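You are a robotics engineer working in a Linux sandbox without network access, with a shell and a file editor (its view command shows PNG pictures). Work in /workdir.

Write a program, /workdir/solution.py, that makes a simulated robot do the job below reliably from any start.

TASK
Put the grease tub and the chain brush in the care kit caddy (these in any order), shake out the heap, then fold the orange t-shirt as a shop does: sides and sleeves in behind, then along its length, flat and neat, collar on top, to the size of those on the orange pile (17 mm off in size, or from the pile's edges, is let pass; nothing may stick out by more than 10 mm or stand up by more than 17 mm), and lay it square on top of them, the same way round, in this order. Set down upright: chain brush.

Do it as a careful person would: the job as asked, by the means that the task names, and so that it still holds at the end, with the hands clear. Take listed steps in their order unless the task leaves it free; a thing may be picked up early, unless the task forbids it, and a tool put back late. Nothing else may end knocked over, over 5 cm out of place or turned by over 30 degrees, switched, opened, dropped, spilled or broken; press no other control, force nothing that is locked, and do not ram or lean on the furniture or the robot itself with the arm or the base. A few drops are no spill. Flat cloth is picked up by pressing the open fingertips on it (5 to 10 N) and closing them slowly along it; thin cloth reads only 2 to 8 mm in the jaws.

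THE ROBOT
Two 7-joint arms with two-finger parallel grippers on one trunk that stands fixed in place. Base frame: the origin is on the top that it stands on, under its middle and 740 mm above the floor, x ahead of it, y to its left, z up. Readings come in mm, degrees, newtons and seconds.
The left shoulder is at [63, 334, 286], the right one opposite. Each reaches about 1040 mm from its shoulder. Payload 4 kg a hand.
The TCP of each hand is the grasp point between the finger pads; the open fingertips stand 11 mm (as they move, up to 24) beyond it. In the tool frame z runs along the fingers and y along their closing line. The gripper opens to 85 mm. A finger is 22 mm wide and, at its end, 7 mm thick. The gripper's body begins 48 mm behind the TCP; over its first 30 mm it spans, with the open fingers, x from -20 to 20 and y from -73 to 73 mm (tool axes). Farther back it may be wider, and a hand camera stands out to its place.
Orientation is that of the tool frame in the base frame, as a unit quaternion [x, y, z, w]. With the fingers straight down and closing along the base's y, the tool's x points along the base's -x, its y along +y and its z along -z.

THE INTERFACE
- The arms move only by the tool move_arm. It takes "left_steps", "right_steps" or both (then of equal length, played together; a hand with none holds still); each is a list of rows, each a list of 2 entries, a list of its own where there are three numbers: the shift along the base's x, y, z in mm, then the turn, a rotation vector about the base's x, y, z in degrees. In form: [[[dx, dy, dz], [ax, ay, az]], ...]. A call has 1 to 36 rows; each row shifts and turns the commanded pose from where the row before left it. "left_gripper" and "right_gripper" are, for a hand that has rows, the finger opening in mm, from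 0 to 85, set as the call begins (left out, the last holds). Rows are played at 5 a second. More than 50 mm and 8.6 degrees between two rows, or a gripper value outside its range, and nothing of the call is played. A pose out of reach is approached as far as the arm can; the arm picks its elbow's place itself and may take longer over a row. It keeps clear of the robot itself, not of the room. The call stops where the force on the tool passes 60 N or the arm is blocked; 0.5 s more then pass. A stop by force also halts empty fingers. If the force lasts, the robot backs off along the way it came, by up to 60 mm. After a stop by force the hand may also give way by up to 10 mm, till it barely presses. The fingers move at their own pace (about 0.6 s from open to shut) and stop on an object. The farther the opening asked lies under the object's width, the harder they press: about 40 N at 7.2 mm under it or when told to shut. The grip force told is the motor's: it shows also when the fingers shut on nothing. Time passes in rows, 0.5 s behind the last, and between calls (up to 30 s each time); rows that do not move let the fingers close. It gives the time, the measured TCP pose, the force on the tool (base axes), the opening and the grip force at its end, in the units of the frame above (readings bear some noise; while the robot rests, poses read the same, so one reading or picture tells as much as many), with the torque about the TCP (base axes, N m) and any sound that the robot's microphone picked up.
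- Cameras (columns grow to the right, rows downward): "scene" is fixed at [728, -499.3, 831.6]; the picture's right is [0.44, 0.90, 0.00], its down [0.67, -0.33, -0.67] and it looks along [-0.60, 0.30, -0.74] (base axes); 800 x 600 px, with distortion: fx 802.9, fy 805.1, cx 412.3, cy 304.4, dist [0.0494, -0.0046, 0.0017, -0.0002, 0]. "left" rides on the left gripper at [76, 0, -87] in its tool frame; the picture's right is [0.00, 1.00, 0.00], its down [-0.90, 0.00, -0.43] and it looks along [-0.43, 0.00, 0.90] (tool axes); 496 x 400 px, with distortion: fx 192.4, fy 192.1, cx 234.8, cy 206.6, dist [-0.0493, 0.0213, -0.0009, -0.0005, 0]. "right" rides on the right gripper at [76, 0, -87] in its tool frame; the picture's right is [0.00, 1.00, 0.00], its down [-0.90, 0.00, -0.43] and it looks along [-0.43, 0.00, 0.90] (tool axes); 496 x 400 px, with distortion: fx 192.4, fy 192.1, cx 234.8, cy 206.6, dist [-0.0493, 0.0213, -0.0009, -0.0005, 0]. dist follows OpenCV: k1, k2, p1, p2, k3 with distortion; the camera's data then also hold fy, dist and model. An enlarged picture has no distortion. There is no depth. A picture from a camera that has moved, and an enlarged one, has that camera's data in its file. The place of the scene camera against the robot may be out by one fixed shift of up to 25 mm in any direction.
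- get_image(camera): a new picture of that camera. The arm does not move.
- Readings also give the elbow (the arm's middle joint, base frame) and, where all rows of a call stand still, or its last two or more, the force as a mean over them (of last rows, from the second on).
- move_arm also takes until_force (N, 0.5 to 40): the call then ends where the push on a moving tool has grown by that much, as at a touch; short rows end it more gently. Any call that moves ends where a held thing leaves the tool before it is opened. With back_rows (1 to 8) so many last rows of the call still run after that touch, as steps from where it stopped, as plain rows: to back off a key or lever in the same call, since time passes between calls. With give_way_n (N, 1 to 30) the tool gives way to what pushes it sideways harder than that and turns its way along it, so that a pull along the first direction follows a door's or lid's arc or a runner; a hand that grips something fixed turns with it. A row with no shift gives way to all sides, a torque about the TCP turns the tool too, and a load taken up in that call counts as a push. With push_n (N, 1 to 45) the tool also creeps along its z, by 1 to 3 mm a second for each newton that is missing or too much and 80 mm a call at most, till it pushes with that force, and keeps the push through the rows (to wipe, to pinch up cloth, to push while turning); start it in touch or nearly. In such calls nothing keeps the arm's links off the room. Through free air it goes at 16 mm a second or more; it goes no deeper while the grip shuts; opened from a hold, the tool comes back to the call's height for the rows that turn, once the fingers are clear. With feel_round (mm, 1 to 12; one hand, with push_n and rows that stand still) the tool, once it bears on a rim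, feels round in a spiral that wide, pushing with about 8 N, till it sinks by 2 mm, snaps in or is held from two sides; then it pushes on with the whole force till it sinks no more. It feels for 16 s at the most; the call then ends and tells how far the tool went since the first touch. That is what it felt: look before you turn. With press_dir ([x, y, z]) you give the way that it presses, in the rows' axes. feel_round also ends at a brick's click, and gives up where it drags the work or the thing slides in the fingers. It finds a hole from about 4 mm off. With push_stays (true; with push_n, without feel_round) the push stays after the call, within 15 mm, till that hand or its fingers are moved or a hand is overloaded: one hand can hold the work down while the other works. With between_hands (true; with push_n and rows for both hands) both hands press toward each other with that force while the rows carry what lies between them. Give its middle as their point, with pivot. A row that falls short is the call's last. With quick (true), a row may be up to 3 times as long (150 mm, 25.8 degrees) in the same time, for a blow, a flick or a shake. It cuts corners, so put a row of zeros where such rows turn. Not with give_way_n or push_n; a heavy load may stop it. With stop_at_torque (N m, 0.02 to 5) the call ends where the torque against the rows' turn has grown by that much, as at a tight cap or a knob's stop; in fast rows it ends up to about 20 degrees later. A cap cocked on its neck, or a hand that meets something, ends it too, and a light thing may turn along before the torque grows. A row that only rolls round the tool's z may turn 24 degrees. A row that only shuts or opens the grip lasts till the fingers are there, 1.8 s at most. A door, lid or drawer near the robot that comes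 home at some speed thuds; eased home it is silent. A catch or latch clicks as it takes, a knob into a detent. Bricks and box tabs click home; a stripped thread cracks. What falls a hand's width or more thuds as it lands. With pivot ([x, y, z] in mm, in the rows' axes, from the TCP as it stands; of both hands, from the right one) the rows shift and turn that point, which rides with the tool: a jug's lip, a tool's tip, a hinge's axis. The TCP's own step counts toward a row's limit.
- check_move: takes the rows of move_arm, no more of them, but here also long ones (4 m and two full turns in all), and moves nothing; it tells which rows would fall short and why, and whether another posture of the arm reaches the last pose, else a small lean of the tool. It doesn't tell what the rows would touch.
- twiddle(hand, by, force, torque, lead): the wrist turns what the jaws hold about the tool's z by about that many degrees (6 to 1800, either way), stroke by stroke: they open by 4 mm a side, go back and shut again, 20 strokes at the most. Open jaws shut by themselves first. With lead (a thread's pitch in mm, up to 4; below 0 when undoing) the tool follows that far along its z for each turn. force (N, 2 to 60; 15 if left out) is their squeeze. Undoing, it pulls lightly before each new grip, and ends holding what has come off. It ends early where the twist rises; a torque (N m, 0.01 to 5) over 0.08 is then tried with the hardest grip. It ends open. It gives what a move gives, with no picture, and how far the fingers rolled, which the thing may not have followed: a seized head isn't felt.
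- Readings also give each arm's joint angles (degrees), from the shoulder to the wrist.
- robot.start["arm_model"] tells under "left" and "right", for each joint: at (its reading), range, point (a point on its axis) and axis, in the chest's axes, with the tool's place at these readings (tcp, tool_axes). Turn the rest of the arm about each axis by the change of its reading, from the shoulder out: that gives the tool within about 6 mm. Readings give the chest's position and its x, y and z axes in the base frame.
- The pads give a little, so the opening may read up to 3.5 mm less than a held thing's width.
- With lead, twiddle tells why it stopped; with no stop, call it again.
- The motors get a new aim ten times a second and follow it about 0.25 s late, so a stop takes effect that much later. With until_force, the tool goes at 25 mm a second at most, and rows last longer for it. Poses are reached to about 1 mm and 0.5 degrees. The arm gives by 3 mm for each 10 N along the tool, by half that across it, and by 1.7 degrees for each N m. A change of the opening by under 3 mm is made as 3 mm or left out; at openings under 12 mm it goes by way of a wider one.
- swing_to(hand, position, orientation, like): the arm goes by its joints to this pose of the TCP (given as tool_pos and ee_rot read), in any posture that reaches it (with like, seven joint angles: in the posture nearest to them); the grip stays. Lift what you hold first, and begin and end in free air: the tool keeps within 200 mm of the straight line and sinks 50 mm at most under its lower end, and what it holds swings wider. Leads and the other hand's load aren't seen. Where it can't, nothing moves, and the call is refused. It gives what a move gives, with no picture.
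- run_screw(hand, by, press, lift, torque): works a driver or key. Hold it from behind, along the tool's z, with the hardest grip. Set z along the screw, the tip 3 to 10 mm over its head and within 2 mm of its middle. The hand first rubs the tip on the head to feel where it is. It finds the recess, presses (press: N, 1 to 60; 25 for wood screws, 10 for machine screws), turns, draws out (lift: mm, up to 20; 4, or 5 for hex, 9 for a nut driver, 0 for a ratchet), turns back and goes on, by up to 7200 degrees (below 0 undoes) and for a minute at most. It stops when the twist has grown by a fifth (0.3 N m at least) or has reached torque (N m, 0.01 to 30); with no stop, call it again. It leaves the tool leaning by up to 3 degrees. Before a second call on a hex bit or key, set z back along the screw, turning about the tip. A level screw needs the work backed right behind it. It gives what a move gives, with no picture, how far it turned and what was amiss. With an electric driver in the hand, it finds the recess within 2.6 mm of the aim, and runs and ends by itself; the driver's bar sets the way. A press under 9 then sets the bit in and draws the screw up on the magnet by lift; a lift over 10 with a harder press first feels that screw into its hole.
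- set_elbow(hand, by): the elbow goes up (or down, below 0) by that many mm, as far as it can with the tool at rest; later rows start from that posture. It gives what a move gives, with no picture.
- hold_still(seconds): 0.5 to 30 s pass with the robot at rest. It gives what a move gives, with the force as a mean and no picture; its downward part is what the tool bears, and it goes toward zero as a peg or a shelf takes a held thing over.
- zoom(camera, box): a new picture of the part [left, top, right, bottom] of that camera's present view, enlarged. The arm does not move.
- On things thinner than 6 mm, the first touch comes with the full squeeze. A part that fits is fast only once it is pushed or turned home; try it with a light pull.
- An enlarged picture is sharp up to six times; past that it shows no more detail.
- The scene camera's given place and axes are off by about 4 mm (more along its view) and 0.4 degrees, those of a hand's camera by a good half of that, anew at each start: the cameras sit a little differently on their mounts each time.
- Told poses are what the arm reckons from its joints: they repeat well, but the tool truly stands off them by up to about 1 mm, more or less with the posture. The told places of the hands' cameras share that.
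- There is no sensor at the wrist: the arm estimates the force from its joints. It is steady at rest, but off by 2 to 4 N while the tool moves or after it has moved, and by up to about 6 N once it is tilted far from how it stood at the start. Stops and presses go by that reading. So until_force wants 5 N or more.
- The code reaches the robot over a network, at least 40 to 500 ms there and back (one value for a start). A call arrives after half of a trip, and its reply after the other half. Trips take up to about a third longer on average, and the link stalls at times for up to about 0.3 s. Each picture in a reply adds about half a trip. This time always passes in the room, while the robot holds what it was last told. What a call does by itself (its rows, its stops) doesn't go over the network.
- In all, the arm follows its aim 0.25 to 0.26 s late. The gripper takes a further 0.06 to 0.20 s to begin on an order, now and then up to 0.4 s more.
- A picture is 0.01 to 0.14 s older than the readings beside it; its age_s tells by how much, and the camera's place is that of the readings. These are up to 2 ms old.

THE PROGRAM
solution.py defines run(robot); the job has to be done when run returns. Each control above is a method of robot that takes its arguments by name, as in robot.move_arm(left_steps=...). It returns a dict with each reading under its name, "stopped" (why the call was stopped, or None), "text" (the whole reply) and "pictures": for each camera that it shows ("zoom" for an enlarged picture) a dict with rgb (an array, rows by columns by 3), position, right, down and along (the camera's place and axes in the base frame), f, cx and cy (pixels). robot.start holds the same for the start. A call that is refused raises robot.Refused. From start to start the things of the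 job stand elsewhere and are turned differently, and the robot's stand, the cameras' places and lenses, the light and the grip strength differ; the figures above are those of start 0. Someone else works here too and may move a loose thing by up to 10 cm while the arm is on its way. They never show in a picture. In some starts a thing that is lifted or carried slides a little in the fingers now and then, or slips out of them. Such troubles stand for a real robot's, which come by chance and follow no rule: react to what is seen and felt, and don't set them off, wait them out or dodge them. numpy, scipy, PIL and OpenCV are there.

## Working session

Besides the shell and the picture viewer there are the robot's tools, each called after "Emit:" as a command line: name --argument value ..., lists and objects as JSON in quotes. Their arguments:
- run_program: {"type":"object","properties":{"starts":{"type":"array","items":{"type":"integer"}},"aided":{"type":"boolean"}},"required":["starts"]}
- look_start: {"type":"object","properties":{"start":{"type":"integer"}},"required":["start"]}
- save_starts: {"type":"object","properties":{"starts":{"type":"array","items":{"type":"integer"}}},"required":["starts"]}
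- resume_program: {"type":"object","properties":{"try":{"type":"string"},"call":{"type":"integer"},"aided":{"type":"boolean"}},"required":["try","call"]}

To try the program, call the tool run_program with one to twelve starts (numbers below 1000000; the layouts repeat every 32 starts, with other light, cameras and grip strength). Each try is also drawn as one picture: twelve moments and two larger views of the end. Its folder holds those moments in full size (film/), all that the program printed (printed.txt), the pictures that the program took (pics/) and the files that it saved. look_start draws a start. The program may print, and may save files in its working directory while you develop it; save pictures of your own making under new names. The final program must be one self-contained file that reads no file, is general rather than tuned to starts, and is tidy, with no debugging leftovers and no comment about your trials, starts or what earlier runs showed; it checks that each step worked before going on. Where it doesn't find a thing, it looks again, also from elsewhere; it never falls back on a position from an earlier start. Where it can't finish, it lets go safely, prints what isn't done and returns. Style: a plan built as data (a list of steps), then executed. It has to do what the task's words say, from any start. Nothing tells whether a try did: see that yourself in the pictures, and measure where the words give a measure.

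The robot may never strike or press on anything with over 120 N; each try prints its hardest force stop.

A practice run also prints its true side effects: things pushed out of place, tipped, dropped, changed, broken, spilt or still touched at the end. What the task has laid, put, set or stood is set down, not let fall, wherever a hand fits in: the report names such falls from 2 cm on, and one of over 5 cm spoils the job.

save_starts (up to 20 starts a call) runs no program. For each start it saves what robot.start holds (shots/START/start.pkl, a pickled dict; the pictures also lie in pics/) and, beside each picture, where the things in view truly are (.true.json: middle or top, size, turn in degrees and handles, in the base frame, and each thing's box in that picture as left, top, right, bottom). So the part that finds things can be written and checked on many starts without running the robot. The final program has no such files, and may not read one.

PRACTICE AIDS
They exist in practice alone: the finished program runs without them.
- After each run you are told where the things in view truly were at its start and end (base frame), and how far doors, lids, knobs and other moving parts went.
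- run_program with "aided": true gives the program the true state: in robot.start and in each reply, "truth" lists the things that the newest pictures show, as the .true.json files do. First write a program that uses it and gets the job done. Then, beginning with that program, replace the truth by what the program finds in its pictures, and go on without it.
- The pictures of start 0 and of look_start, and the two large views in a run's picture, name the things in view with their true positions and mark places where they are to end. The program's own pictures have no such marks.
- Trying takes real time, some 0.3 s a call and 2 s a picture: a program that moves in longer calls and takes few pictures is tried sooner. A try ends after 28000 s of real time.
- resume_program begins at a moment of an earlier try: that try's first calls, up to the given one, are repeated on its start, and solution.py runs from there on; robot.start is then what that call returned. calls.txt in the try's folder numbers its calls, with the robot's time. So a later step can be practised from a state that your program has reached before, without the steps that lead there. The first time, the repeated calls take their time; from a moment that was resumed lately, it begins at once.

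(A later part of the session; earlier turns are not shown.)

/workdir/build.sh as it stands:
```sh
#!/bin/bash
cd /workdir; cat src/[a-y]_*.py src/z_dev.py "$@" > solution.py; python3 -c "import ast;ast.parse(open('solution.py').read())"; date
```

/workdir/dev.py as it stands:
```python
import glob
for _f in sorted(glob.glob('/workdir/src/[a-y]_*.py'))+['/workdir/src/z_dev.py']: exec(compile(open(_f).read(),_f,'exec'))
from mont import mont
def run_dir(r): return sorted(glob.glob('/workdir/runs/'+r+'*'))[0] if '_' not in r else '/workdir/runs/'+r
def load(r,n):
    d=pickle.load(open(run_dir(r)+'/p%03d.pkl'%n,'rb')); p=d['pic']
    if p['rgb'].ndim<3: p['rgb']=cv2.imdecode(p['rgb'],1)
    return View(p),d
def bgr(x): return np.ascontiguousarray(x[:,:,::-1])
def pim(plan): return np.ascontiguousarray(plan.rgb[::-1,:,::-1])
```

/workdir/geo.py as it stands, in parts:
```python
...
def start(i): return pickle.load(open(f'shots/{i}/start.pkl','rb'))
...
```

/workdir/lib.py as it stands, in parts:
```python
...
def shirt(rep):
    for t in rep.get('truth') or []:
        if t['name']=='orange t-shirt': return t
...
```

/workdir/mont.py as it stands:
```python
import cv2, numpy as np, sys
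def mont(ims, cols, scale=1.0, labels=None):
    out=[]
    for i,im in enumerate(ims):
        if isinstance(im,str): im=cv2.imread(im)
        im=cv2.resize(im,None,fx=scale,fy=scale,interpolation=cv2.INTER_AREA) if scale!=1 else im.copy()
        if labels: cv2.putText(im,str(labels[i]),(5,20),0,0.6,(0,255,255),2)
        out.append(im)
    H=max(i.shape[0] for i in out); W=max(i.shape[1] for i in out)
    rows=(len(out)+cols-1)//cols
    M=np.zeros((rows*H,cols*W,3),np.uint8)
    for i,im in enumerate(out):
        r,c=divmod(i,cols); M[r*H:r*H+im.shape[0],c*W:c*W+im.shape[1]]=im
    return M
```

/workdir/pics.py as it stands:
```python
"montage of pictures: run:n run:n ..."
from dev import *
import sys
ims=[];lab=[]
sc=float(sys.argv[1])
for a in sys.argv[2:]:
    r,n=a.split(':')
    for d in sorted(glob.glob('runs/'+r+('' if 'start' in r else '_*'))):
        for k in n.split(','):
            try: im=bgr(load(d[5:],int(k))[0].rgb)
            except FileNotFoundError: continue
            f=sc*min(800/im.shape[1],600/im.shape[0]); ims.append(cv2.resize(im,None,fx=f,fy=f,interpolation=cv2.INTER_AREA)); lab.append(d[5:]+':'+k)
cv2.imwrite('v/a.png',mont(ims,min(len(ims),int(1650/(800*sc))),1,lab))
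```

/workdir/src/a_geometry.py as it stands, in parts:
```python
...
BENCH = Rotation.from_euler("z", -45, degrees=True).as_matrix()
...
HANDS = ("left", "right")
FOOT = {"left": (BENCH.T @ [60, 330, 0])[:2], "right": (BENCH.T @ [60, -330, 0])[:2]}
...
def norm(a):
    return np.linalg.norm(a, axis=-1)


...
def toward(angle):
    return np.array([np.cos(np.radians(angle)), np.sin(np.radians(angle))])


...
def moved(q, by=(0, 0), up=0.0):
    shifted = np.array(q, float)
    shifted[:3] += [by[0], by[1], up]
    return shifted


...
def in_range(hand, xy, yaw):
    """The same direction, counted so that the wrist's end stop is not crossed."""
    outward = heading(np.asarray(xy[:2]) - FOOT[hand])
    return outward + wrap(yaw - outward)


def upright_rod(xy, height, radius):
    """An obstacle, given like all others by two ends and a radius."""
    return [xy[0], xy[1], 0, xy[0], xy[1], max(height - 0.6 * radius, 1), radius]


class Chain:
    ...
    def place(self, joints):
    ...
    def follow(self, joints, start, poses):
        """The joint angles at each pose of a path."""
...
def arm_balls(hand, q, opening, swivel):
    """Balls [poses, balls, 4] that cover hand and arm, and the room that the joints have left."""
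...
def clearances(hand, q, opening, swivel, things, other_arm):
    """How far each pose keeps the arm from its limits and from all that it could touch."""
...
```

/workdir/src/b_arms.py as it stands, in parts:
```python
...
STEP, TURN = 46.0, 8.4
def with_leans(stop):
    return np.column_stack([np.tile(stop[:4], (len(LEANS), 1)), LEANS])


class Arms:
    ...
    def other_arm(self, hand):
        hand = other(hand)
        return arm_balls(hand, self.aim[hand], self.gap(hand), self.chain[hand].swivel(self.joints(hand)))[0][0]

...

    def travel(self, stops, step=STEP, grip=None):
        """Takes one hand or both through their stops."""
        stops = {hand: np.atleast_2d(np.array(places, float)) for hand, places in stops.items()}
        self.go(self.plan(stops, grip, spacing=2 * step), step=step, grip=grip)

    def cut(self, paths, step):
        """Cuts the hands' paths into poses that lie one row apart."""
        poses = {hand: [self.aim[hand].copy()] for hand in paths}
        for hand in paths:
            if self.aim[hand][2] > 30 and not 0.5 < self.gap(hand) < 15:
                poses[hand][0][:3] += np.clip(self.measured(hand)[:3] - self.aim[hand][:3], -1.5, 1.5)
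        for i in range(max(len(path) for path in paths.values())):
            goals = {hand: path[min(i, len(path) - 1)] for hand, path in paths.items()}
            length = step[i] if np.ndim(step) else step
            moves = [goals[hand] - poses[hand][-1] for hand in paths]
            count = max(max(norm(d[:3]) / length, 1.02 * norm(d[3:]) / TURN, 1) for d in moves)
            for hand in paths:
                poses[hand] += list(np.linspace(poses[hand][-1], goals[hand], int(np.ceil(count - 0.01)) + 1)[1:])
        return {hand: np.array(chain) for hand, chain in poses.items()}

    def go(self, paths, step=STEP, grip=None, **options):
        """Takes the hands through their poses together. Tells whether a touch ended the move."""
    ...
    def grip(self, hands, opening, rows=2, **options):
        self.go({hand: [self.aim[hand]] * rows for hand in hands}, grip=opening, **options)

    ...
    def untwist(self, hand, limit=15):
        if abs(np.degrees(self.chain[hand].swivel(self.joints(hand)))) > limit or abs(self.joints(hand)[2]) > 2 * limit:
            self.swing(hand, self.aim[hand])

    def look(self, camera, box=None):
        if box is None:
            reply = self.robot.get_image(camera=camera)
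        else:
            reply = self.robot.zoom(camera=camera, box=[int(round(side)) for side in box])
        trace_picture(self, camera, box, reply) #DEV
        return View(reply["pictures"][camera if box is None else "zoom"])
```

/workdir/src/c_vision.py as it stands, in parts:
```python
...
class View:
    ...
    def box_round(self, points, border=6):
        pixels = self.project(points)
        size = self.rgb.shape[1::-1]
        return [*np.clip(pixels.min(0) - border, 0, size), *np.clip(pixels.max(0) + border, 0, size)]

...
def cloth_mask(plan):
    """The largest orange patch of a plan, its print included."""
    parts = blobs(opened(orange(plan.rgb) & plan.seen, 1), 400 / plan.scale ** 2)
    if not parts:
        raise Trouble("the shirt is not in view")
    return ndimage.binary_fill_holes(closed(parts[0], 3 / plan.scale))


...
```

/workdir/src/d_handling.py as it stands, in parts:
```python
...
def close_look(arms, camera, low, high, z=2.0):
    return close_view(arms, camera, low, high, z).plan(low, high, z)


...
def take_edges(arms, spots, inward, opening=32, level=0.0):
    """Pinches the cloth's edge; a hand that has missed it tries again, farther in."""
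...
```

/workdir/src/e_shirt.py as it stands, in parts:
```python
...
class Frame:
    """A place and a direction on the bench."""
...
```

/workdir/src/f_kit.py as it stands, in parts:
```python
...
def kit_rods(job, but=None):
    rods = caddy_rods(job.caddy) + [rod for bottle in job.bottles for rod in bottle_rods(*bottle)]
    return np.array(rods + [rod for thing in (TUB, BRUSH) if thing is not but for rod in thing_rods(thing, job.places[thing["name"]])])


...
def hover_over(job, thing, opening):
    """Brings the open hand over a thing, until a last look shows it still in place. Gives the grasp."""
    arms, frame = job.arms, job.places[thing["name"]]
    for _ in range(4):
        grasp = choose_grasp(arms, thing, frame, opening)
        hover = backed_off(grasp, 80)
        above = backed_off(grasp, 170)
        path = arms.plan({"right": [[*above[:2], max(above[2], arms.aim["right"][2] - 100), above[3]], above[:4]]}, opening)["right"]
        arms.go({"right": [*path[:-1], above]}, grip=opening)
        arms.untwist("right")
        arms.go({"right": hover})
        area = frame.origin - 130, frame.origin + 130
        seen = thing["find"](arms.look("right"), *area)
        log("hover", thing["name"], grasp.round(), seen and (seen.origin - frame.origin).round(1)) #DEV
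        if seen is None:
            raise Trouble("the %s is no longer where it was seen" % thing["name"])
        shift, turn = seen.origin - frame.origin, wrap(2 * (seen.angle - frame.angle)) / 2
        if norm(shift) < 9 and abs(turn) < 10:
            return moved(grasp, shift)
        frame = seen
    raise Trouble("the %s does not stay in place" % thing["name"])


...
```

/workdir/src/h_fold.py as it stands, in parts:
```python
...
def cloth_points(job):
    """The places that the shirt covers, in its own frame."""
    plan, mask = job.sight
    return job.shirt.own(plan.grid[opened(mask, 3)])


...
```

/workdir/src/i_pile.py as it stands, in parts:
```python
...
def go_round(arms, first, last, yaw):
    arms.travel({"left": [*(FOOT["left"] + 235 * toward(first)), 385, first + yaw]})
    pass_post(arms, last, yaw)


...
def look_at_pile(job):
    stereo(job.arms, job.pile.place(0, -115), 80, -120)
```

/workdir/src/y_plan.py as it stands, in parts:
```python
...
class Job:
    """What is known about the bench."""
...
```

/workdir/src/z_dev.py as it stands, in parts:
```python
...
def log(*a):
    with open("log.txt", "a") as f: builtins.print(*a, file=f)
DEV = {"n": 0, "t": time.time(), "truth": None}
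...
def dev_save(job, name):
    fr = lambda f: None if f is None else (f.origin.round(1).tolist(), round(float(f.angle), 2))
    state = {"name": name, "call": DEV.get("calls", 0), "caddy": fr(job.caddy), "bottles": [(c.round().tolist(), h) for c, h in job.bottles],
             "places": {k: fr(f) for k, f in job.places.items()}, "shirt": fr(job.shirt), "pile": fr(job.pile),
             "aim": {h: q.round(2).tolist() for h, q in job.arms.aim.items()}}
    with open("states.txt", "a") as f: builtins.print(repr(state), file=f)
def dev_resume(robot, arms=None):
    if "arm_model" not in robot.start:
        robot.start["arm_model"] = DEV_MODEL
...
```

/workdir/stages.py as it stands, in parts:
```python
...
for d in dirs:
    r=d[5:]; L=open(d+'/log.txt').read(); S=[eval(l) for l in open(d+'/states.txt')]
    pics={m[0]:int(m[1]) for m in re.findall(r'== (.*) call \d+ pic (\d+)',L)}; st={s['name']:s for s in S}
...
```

View /workdir/v/a.png

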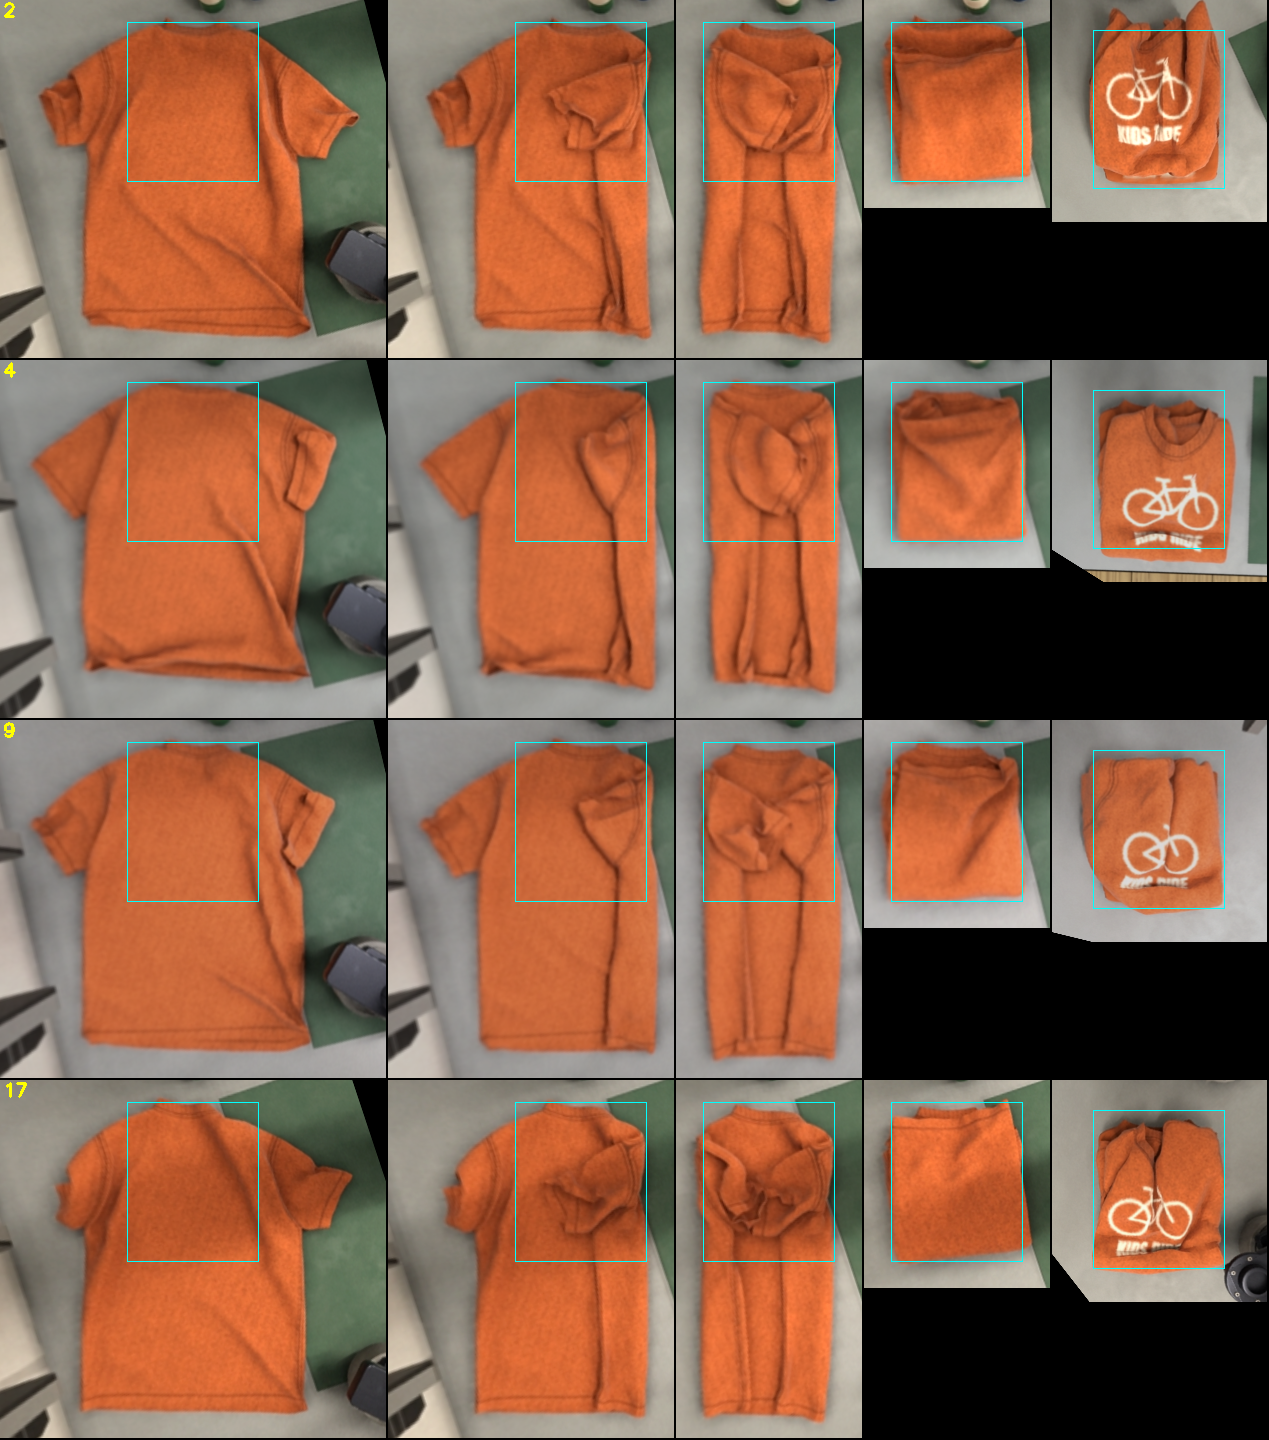

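```bash
cd /workdir && python3 - <<'E'
s=open('src/b_arms.py').read()
old=s[s.index("    def travel(self"):s.index("    def cut(self")]
new='''    def sound_part(self, paths):
        """How many poses of the paths can be followed before an elbow has strayed too far."""
        count = len(next(iter(paths.values())))
        for hand, poses in paths.items():
            joints = self.chain[hand].follow(self.joints(hand), self.aim[hand], poses)
            swivel = np.array([self.chain[hand].swivel(angles) for angles in joints])
            room = [clearances(hand, poses, 0, angle, self.things, self.other_arm(hand)) for angle in (swivel, 0)]
            strays = np.abs(swivel) > np.radians(35)
            for name in ("wall", "post"):
                strays |= room[0][name] < np.minimum(room[1][name] - 3, 25)
            count = min([count, *np.nonzero(strays)[0]])
        return count

    def travel(self, stops, step=STEP, grip=None):
        """Takes one hand or both through their stops, and sets the elbows right where they stray."""
        stops = {hand: np.atleast_2d(np.array(places, float)) for hand, places in stops.items()}
        paths = self.plan(stops, grip, spacing=2 * step)
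        count = self.sound_part(paths)
        while count < len(next(iter(paths.values()))):
            if count:
                self.go({hand: path[:count] for hand, path in paths.items()}, step=step, grip=grip)
            for hand in paths:
                self.untwist(hand, 3)
            paths = self.plan({hand: path[count:, :4] for hand, path in paths.items()}, grip, spacing=2.1 * step)
            count = max(self.sound_part(paths), 1)
        self.go(paths, step=step, grip=grip)

'''
s=s.replace(old,new)
open('src/b_arms.py','w').write(s)
s=open('src/f_kit.py').read()
s=s.replace('''        path = arms.plan({"right": [[*above[:2], max(above[2], arms.aim["right"][2] - 100), above[3]], above[:4]]}, opening)["right"]
        arms.go({"right": [*path[:-1], above]}, grip=opening)
        arms.untwist("right")
        arms.go({"right": hover})
''','''        arms.travel({"right": [[*arms.aim["right"][:3], above[3]], moved(above[:4], up=60)]}, grip=opening)
        arms.go({"right": above})
        arms.untwist("right")
        arms.go({"right": hover})
''')
open('src/f_kit.py','w').write(s)
s=open('src/z_dev.py').read()
s=s.replace('''def dev_resume(''','''def dev_job(robot):
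    dev_resume(robot)
    job = Job(robot)
    st = min(DEV_STATES, key=lambda s: sum(norm(np.array(s["aim"][h][:3]) - job.arms.aim[h][:3]) for h in HANDS) + abs(s.get("time", robot.start["time_s"]) - robot.start["time_s"]) * 100)
    fr = lambda f: None if f is None else Frame(*f)
    job.caddy, job.shirt, job.pile = fr(st["caddy"]), fr(st["shirt"]), fr(st["pile"])
    job.bottles = [(np.array(c), h) for c, h in st["bottles"]]
    job.places = {k: fr(f) for k, f in st["places"].items()}
    job.arms.things = kit_rods(job)
    DEV["calls"] = st["call"]; DEV["start"] = st["run"]
    log("resumed", st["run"], st["name"], st["call"], robot.start["time_s"])
    return job
def dev_resume(''').replace('''"call": DEV.get("calls", 0),''','''"call": DEV.get("calls", 0), "time": job.arms.reading["time_s"],''')
open('src/z_dev.py','w').write(s)
E
cat > mkstate.py <<'E'
import sys,glob
S=[]
for r in sys.argv[1:]:
    for d in glob.glob('runs/'+r+('' if 'start' in r else '_*')):
        T={int(l.split()[0]):float(l.split()[1]) for l in open(d+'/calls.txt') if l[0].isdigit()}
        for l in open(d+'/states.txt'):
            s=eval(l); s['run']=d[5:]
            if s['call'] in T and s['caddy']: s.setdefault('time',T[s['call']]); S.append(s)
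open('states_.py','w').write('\nDEV_STATES = '+repr(S)+'\n')
E
python3 mkstate.py 030_start2 030_start4 030_start9 030_start17
cat > ex11.py <<'E'


def shots(arms, side=True):
    q = arms.aim["left"]
    arms.look("scene", arms.look("scene").box_round([[q[0] + a, q[1] + b, z] for a in (-110, 110) for b in (-110, 110) for z in (max(q[2] - 260, 0), q[2])]))
    arms.look("left")


def run(robot):
    job = dev_job(robot); arms, shirt, pile = job.arms, job.shirt, job.pile
    plan = close_look(arms, "left", (-50, -50), (520, 400), 15)
    job.sight = plan, cloth_mask(plan)
    own = cloth_points(job)
    middle = own[:, 0].mean()
    edge = np.percentile(own[abs(own[:, 0] - middle) < 15, 1], 0.3)
    spot, yaw = shirt.place(middle, edge + 15), shirt.angle - 90
    arms.travel({"left": [*spot, 120, yaw], "right": [470, 60, 200, -20]})
    take_edges(arms, {"left": (*spot, yaw)}, {"left": shirt.along}, 50, 1)
    shots(arms)
    arms.travel({"left": [[*shirt.place(middle, edge + y), z, yaw] for y, z in ((35, 70), (95, 170))]}, step=30)
    shots(arms)
    arms.travel({"left": [[*shirt.place(middle, edge + y), z, yaw] for y, z in ((125, 250), (95, 310))]}, step=30)
    shots(arms)
    go_round(arms, -20, -90, -95)
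    yaw = pile.angle - 270
    arms.travel({"left": [*pile.place(0, 35), 320, yaw]}, step=25)
    arms.grip(["left"], 0, rows=4)
    shots(arms)
    way = [(35, 270), (30, 235), (-20, 190), (-80, 130), (-130, 95), (-175, 82), (-190, 72)]
    arms.travel({"left": [[*pile.place(0, y), z, yaw] for y, z in way[:3]]}, step=18)
    shots(arms)
    arms.travel({"left": [[*pile.place(0, y), z, yaw] for y, z in way[3:]]}, step=18)
    shots(arms)
    arms.grip(["left"], 50)
    arms.travel({"left": moved(arms.aim["left"][:4], up=80)})
    look_at_pile(job)
E
./build.sh states_.py ex11.py
```

```text
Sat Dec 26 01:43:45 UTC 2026
```

Emit:
resume_program --try "030_start9" --call 104 --aided true

```text
start 9: the program ran to its end; ended at 278 s after 53 calls; force stops 0; side effects: none; picture: runs/032_start9/film.png
truly, at the start (base frame, mm): grease tub middle [285.0, -294.0, 19.0], turned -27.0 degrees; care kit caddy top [304.0, -471.0, 4.0], turned -45.0 degrees; chain brush middle [216.0, -347.0, 18.0], turned -57.0 degrees; orange t-shirt middle [384.0, -10.0, 22.0], its own corners (two of the hem, then the upper outer ends) [[329.0, -1.0, 3.0], [391.0, -8.0, 2.0], [376.0, -80.0, 1.0], [412.0, 110.0, 2.0]], the middle of its top edge [442.0, -7.0, 2.0], 22% lying open; care kit caddy middle [334.0, -441.0, 11.0], turned -45.0 degrees; wash bottle middle [364.0, -206.0, 49.0], turned -45.0 degrees; yellow polishing cloth middle [517.0, -226.0, 16.0], its own corners [[541.0, -240.0, 1.0], [475.0, -301.0, 1.0], [583.0, -285.0, 48.0], [618.0, -148.0, 1.0]], 27% lying open; oil bottle middle [320.0, -250.0, 44.0], turned -45.0 degrees
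truly, at the end (base frame, mm): grease tub middle [354.0, -462.0, 23.0], turned -27.0 degrees; care kit caddy top [304.0, -471.0, 4.0], turned -45.0 degrees; chain brush middle [270.0, -468.0, 22.0], turned -56.0 degrees; orange t-shirt middle [-225.0, 232.0, 76.0], its own corners (two of the hem, then the upper outer ends) [[-203.0, 289.0, 76.0], [-174.0, 236.0, 64.0], [-231.0, 243.0, 80.0], [-164.0, 358.0, 10.0]], the middle of its top edge [-155.0, 295.0, 64.0], 27% lying open; oil bottle middle [320.0, -250.0, 44.0], turned -45.0 degrees; wash bottle middle [364.0, -206.0, 49.0], turned -45.0 degrees; care kit caddy middle [334.0, -441.0, 11.0], turned -45.0 degrees; yellow polishing cloth middle [517.0, -226.0, 16.0], its own corners [[541.0, -240.0, 1.0], [475.0, -301.0, 1.0], [583.0, -285.0, 48.0], [618.0, -148.0, 1.0]], 27% lying open; folded orange t-shirt middle [-222.0, 226.0, 52.0], turned -61.0 degrees; folded orange t-shirt middle [-210.0, 226.0, 31.0], turned -60.0 degrees; bottle cap middle [177.0, -392.0, 10.0], turned -45.0 degrees; folded orange t-shirt middle [-220.0, 229.0, 10.0], turned -63.0 degrees; bottle cap middle [144.0, -426.0, 10.0], turned -45.0 degrees
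```

```bash
cd /workdir; cut -c1-160 runs/032_start9/log.txt | grep -v pic; python3 pics.py 0.4 032_start9:4,7,10,13,5,8,11,14,16,19,17,22
```

```text
resumed 030_start9 lay the shirt on the pile 104 229.3
#107 l  8 r  3 t232.0 [171, 215, 119, -104, 0, 0] e1.1 F [0, -2, -3] gap 29.7  sw-1 q 57 20 4 115 -2 44 96 
#107 r  8 r  3 t232.0 [470, 60, 199, -20, 0, 0] e1.2 F [0, -1, 2] gap 30.4  sw-4 q -16 8 -26 114 4 57 -77 
#108 l  5 r  7 t233.6 [172, 214, 1, -104, 0, 0] e1.4 F [-1, -1, 3] gap 50.2  sw0 q 56 36 2 121 -4 22 98 
#109 l  2 r 15 t235.2 [174, 214, 4, -104, 0, 0] e4.4 F [0, 0, 5] gap 7.3  sw0 q 56 35 2 121 -4 22 98 
#113 l  8 r 19 t237.9 [250, 196, 171, -104, 0, 0] e1.0 F [-3, 0, -1] gap 7.3  sw-2 q 59 25 5 95 -3 59 96 
#117 l  8 r 17 t240.6 [249, 196, 311, -104, 0, 0] e1.1 F [2, -2, -3] gap 7.3  sw-1 q 58 18 4 78 -1 82 94 
#121 l  6 r 15 t243.1 [30, 196, 385, -115, 0, 0] e0.6 F [1, -2, 0] gap 7.3  sw0 q 65 -10 0 97 0 93 95 
#122 swing left [ 65. -11.   0.  97.   0.  94.  95.] [131. -11.  -3.  97.  -1.  93.  96.] 246.7 [-0.4 -0.2  0.2 -0.2 -0.  -0.3]  gap 6.3
#123 l  2 r 36 t247.8 [-220, 74, 363, -188, 2, 4] e1.1 F [1, -1, -3] gap 6.3  sw-4 q 132 -12 -9 102 0 93 91 
#124 swing left [132. -12. -10. 102.  -0.  94.  92.] [140. -12.  -4. 102.   1.  94.  90.] 248.9 [-0.1  0.5  0.6  0.2  0.1  0.3]  gap 6.3
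#125 l  2 r 15 t250.0 [-250, 107, 340, -192, 4, 6] e1.4 F [0, -3, -2] gap 6.3  sw-5 q 142 -12 -10 106 0 92 84 
#126 swing left [142. -12. -11. 107.  -0.  93.  85.] [151. -12.  -4. 107.   0.  93.  82.] 251.1 [ 0.4  0.   0.1 -0.2 -0.2 -0.1]  gap 6.3
#127 l  2 r 14 t252.1 [-281, 140, 320, -195, 4, 7] e0.5 F [2, -3, -1] gap 6.3  sw-6 q 150 -13 -12 111 -2 90 78 TIGHT {'wall': (7, 2)}
#128 l  4 r  8 t253.5 [-281, 140, 320, -195, 4, 7] e0.5 F [2, -3, -1] gap 6.3  sw-6 q 150 -13 -12 111 -2 90 78 TIGHT {'wall': (7, 0)}
#132 swing left [150. -14. -12. 112.  -2.  90.  78.] [158. -14.  -7. 112.  -2.  90.  76.] 255.2 [ 0.   0.6 -0.4 -0.   0.2  0.1]  gap 6.3
#133 l  2 r 16 t256.3 [-280, 140, 295, -195, 4, 7] e0.4 F [0, -1, -1] gap 6.3  sw-4 q 154 -13 -9 116 -2 85 77 
#134 swing left [154. -14.  -9. 116.  -2.  85.  78.] [158. -13.  -7. 116.  -2.  85.  76.] 257.3 [ 0.4 -0.1  0.  -0.   0.1 -0. ]  gap 6.3
#135 l  2 r 12 t258.3 [-281, 140, 270, -195, 4, 7] e0.4 F [1, -2, 0] gap 6.3  sw-5 q 149 -12 -13 119 -2 80 78 
#136 swing left [150. -12. -14. 120.  -3.  80.  78.] [157. -12.  -8. 120.  -2.  80.  76.] 259.5 [-0.3  0.1 -0.1  0.1 -0.3 -0. ]  gap 6.3
#137 l  2 r 16 t260.6 [-281, 135, 235, -195, 2, 4] e0.9 F [1, 0, 0] gap 6.3  sw-6 q 149 -13 -13 126 -2 70 78 
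#138 swing left [150. -13. -14. 127.  -3.  70.  78.] [157. -13.  -8. 127.  -2.  70.  76.] 261.7 [-0.5  0.6 -0.2 -0.1  0.1  0.2]  gap 6.3
#139 l  4 r 22 t263.2 [-294, 87, 190, -195, 0, 0] e1.2 F [0, -1, -3] gap 6.3  sw-2 q 149 -5 -12 130 -1 54 79 
#143 l 15 r 37 t267.5 [-340, -77, 73, -195, 0, 0] e1.5 F [1, 1, 1] gap 6.9  sw5 q 150 28 -9 115 7 37 75 
#147 l  2 r 15 t269.5 [-339, -78, 72, -195, 0, 0] e1.4 F [2, -1, -1] gap 49.5  sw5 q 150 28 -9 115 7 37 75 
#148 l  2 r  8 t270.5 [-340, -77, 153, -195, 0, -1] e0.7 F [-1, 1, -2] gap 50.2  sw4 q 149 19 -11 109 4 50 77 
#149 l 12 r  7 t273.6 [-299, 33, 298, -120, 0, 0] e0.7 F [0, 0, -1] gap 49.5  sw-1 q 148 -5 -9 108 0 76 7 
#152 l  2 r  1 t275.0 [-359, 68, 299, -120, 0, 0] e0.6 F [0, -1, -2] gap 49.5  sw-2 q 153 -5 -18 108 -1 76 -6 
#155 l  4 r  2 t277.5 [-239, -2, 300, -120, 0, 0] e1.2 F [1, 0, -1] gap 49.5  sw0 q 138 -3 -5 106 0 76 20 
```

View /workdir/v/a.png

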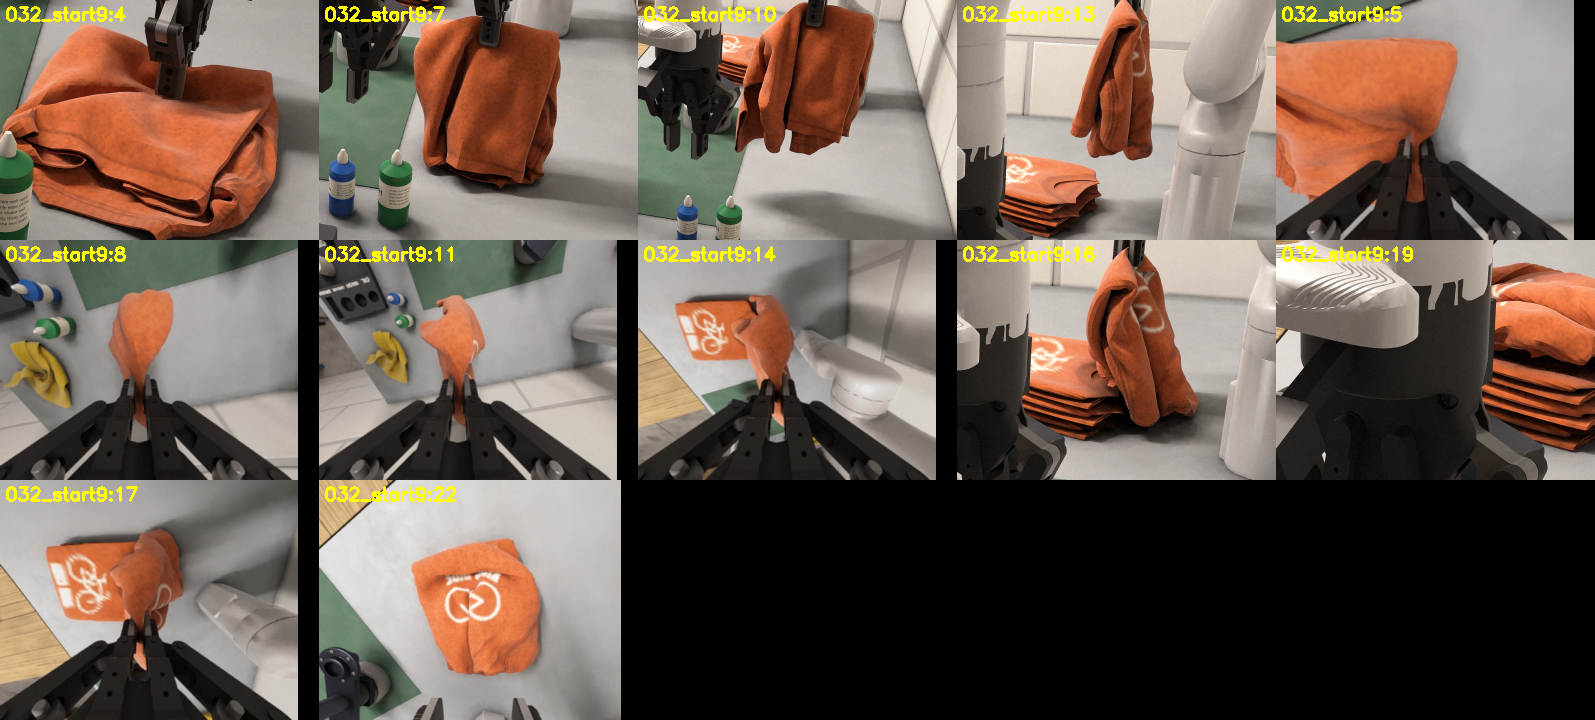

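```bash
cd /workdir && sed -i 's/np.minimum(room\[1\]\[name\] - 3, 25)/np.minimum(room[1][name] - 7, 14)/' src/b_arms.py && cat > ex11.py <<'E'


def shots(arms, side=True):
    q = arms.aim["left"]
    arms.look("scene", arms.look("scene").box_round([[q[0] + a, q[1] + b, z] for a in (-110, 110) for b in (-110, 110) for z in (max(q[2] - 260, 0), q[2])]))
    arms.look("left")


def run(robot):
    job = dev_job(robot); arms, shirt, pile = job.arms, job.shirt, job.pile
    plan = close_look(arms, "left", (-50, -50), (520, 400), 15)
    job.sight = plan, cloth_mask(plan)
    own = cloth_points(job)
    middle = own[:, 0].mean()
    edge = np.percentile(own[abs(own[:, 0] - middle) < 15, 1], 99.7)
    log(middle, edge)
    spot, yaw = shirt.place(middle, edge - 27), shirt.angle - 90
    arms.travel({"left": [*spot, 120, yaw], "right": [520, -120, 200, -20]})
    take_edges(arms, {"left": (*spot, yaw)}, {"left": -shirt.along}, 68, 1)
    shots(arms)
    arms.travel({"left": [[*shirt.place(middle, edge - y), z, yaw] for y, z in ((45, 70), (105, 160))]}, step=30)
    shots(arms)
    arms.travel({"left": [[*shirt.place(middle, edge - y), z, yaw] for y, z in ((170, 230), (200, 310))]}, step=30)
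    shots(arms)
    go_round(arms, -20, -90, -95)
    yaw = pile.angle - 270
    arms.travel({"left": [*pile.place(0, -215), 320, yaw]}, step=25)
    arms.grip(["left"], 0, rows=4)
    shots(arms)
    way = [(-215, 280), (-205, 255), (-160, 222), (-105, 175), (-60, 128), (-32, 92), (-22, 72)]
    arms.travel({"left": [[*pile.place(0, y), z, yaw] for y, z in way[:3]]}, step=18)
    shots(arms)
    arms.travel({"left": [[*pile.place(0, y), z, yaw] for y, z in way[3:]]}, step=18)
    shots(arms)
    arms.grip(["left"], 60)
    arms.travel({"left": moved(arms.aim["left"][:4], up=80)})
    look_at_pile(job)
E
./build.sh states_.py ex11.py
```

```text
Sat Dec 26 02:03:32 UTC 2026
```

Emit:
resume_program --try "030_start9" --call 104 --aided true

```text
start 9: the program ran to its end; ended at 270 s after 42 calls; force stops 0; side effects: none; picture: runs/033_start9/film.png
truly, at the start (base frame, mm): grease tub middle [285.0, -294.0, 19.0], turned -27.0 degrees; care kit caddy top [304.0, -471.0, 4.0], turned -45.0 degrees; chain brush middle [216.0, -347.0, 18.0], turned -57.0 degrees; orange t-shirt middle [384.0, -10.0, 22.0], its own corners (two of the hem, then the upper outer ends) [[329.0, -1.0, 3.0], [391.0, -8.0, 2.0], [376.0, -80.0, 1.0], [412.0, 110.0, 2.0]], the middle of its top edge [442.0, -7.0, 2.0], 22% lying open; care kit caddy middle [334.0, -441.0, 11.0], turned -45.0 degrees; wash bottle middle [364.0, -206.0, 49.0], turned -45.0 degrees; yellow polishing cloth middle [517.0, -226.0, 16.0], its own corners [[541.0, -240.0, 1.0], [475.0, -301.0, 1.0], [583.0, -285.0, 48.0], [618.0, -148.0, 1.0]], 27% lying open; oil bottle middle [320.0, -250.0, 44.0], turned -45.0 degrees
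truly, at the end (base frame, mm): grease tub middle [354.0, -462.0, 23.0], turned -27.0 degrees; care kit caddy top [304.0, -471.0, 4.0], turned -45.0 degrees; chain brush middle [270.0, -468.0, 22.0], turned -56.0 degrees; orange t-shirt middle [-194.0, 173.0, 61.0], its own corners (two of the hem, then the upper outer ends) [[-261.0, 184.0, 111.0], [-196.0, 246.0, 79.0], [-210.0, 77.0, 1.0], [-142.0, 132.0, 1.0]], the middle of its top edge [-138.0, 70.0, 2.0], 26% lying open; care kit caddy middle [334.0, -441.0, 11.0], turned -45.0 degrees; bottle cap middle [177.0, -392.0, 10.0], turned -45.0 degrees; bottle cap middle [144.0, -426.0, 10.0], turned -45.0 degrees; oil bottle middle [320.0, -250.0, 44.0], turned -45.0 degrees; folded orange t-shirt middle [-222.0, 226.0, 52.0], turned -61.0 degrees; folded orange t-shirt middle [-210.0, 226.0, 31.0], turned -60.0 degrees; wash bottle middle [364.0, -206.0, 49.0], turned -45.0 degrees; folded orange t-shirt middle [-220.0, 229.0, 10.0], turned -63.0 degrees; yellow polishing cloth middle [517.0, -226.0, 16.0], its own corners [[541.0, -240.0, 1.0], [475.0, -301.0, 1.0], [583.0, -285.0, 48.0], [618.0, -148.0, 1.0]], 27% lying open
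```

```bash
cd /workdir; cut -c1-160 runs/033_start9/log.txt | grep -v pic; python3 pics.py 0.4 033_start9:4,7,10,13,16,5,8,11,14,17,22
```

```text
resumed 030_start9 lay the shirt on the pile 104 229.3
10.029354316637043 -12.83502994520843
#107 l 10 r  3 t232.7 [332, 176, 120, -103, 0, 0] e0.9 F [-2, -1, -1] gap 29.7  sw0 q 55 38 0 81 0 59 92 
#107 r 10 r  3 t232.7 [520, -121, 199, -20, 0, 0] e1.4 F [-1, 0, 2] gap 30.4  sw0 q -36 -1 -7 124 0 56 -35 
#108 l  5 r  5 t234.3 [331, 176, 1, -103, 0, 0] e0.7 F [1, 0, 3] gap 68.0  sw0 q 55 49 0 87 0 44 92 
#109 l  2 r 14 t237.1 [333, 175, 5, -103, 0, 0] e4.5 F [0, 0, 4] gap 4.3  sw0 q 55 48 0 87 0 44 92 
#113 l  8 r 15 t240.0 [256, 194, 160, -103, 0, 0] e0.5 F [-1, -1, -1] gap 4.3  sw1 q 54 26 0 95 0 57 92 
#117 l  8 r 10 t242.7 [163, 216, 310, -103, 0, 0] e0.8 F [1, -1, -2] gap 4.3  sw0 q 51 7 -2 94 0 79 93 
#121 l  4 r  6 t244.7 [29, 196, 385, -115, 0, 0] e0.7 F [1, 0, -2] gap 4.0  sw-2 q 58 -10 -4 97 0 93 96 
#122 swing left [ 58. -11.  -5.  97.  -1.  94.  97.] [130. -11.  -4.  97.  -1.  94.  96.] 248.7 [-0.1 -0.2  0.1  0.1  0.  -0.1]  gap 3.6
#123 l 10 r 28 t251.5 [-347, -100, 320, -195, 0, 0] e0.6 F [0, 0, -1] gap 3.6  sw5 q 144 13 -16 84 3 82 79 
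#124 l  4 r  6 t252.9 [-347, -100, 320, -195, 0, 0] e0.6 F [0, 1, -1] gap 3.6  sw5 q 144 13 -16 84 3 82 79 
#128 l 10 r 13 t256.0 [-332, -47, 223, -195, 0, 0] e0.8 F [1, -1, 0] gap 3.6  sw4 q 142 11 -19 106 4 62 77 
#132 l 16 r 21 t260.5 [-295, 86, 73, -196, 4, 2] e1.1 F [-1, -1, 0] gap 3.6  sw5 q 153 16 -16 140 13 28 59 
#136 l  2 r  8 t262.6 [-295, 86, 73, -196, 4, 2] e1.1 F [-1, 0, -1] gap 60.7  sw5 q 153 16 -16 140 13 28 59 
#137 l  2 r  5 t263.6 [-296, 85, 152, -196, 0, 0] e0.6 F [-2, 1, -1] gap 60.7  sw0 q 141 0 -21 134 0 45 78 
#138 l 12 r  4 t266.7 [-299, 33, 299, -120, 0, 0] e0.7 F [1, -1, -1] gap 60.7  sw-3 q 136 -5 -19 108 -2 76 9 
#141 l  2 r  1 t268.2 [-359, 69, 298, -120, 0, 0] e1.5 F [-1, -2, -2] gap 60.7  sw-4 q 140 -5 -29 108 -2 76 -4 
#144 l  4 r  1 t269.9 [-238, -2, 299, -120, 0, 0] e0.7 F [-3, 1, -3] gap 60.7  sw-1 q 127 -3 -15 106 -1 76 22 
```

View /workdir/v/a.png

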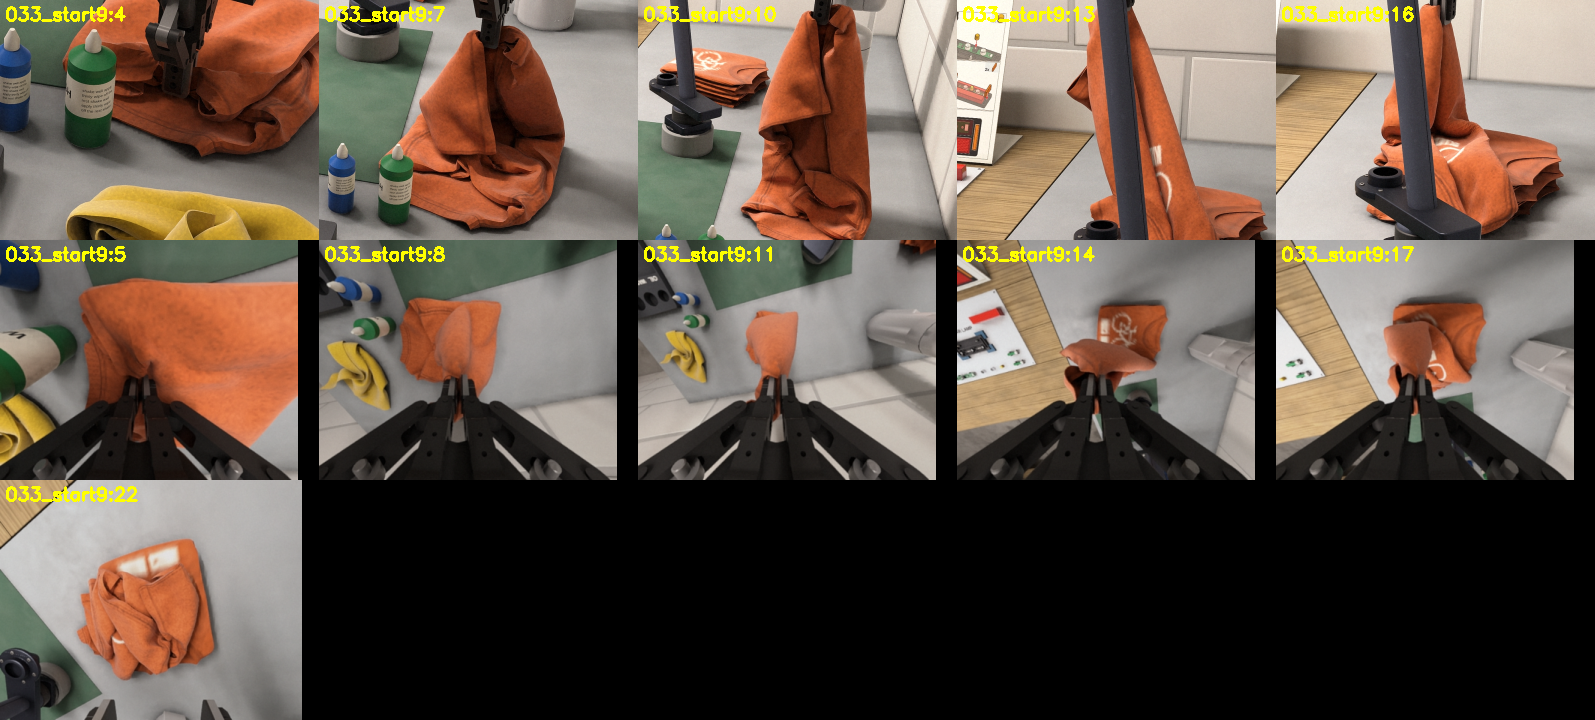

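```bash
cd /workdir && cat > piles.py <<'E'
from dev import *
import json
PILES={}
for s in range(32):
    ts=[t for f in glob.glob('shots/%d/pics/*.true.json'%s) for t in json.load(open(f)) if t['name'].startswith('folded') and t['centre'][2]>45]
    if ts: t=ts[0]; a=135+t['yaw']; PILES[s]=Frame((BENCH.T@t['centre'])[:2]+107*toward(a),a)
E
python3 - <<'E'
exec(open('/workdir/piles.py').read())
print(len(PILES),[(s,*p.place(0,-107).round().astype(int).tolist(),round(p.angle)) for s,p in PILES.items()])
sw=np.radians(np.arange(-110,111,10))
def best(p,y,z,sgn):
    stop=[*p.place(-68,y),z,p.angle-90]
    out=[]
    for yaw in (p.angle-90,p.angle+90):
        stop[3]=in_range('right',stop[:2],yaw); P=with_leans(stop)
        for s in sw:
            if s*sgn<0: continue
            c=clearances('right',P,8,s,np.zeros((0,7)),np.array([upright_rod(FOOT['left'],290,50)[:3]+[1]]+[[*FOOT['left'],h,50] for h in (50,120,200,290)]))
            balls=arm_balls('right',P,8,s)[0]
            m=np.min([c['joints'],c['post'],c['wall'],c['itself'],c['other arm'],(balls[:,8:,2]-balls[:,8:,3]).min(1)],0)
            # must stay on the +v side of the pole
            el=balls[:,-5,:3]; wr=balls[:,16,:3]; d=wr-el; pole=-(6+(el[:,2]-120)*144/820); side=(d[:,0]*(pole-el[:,1])-d[:,1]*(pole-el[:,0]))>0
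            sc=np.minimum(m,40)-0.25*norm(P[:,4:])-0.1*abs(np.degrees(s))-1000*~side; k=np.argmax(sc); out.append((sc[k],int(m[k]),int(round(np.degrees(s))),P[k,3:].round().astype(int).tolist()))
    return max(out)[1:]
for s,p in list(PILES.items()):
    print(s,p.place(0,-107).round(),[best(p,y,z,-1 if 1 else 1) for y,z in ((-210,280),(-110,190),(-20,70))])
E
```

```text
Traceback (most recent call last):
  File "<stdin>", line 1, in <module>
  File "<string>", line 5, in <module>
TypeError: string indices must be integers, not 'str'
```

```bash
cd /workdir && head -c 300 shots/0/pics/000_scene.true.json; python3 - <<'E'
import json,glob
n=0
for s in range(32):
    for f in glob.glob('/workdir/shots/%d/pics/*.true.json'%s):
        d=json.load(open(f)); k=[t for t in d['things'] if t['name'].startswith('folded')]
        n+=bool(k)
print(n)
E
```

```text
{"time_s": 0.0, "things": [{"name": "grease tub", "centre": [244.0, -254.0, 19.0], "size": [40.0, 40.0, 38.0], "yaw": -53.0, "tilt": 0, "foot_top_z": [0.0, 38.0], "box": [398, 396, 433, 442]}, {"name": "care kit caddy", "top": [268.0, -436.0, 4.0], "size": [170.0, 170.0], "yaw": -45.0}, {"name": "ch0
```

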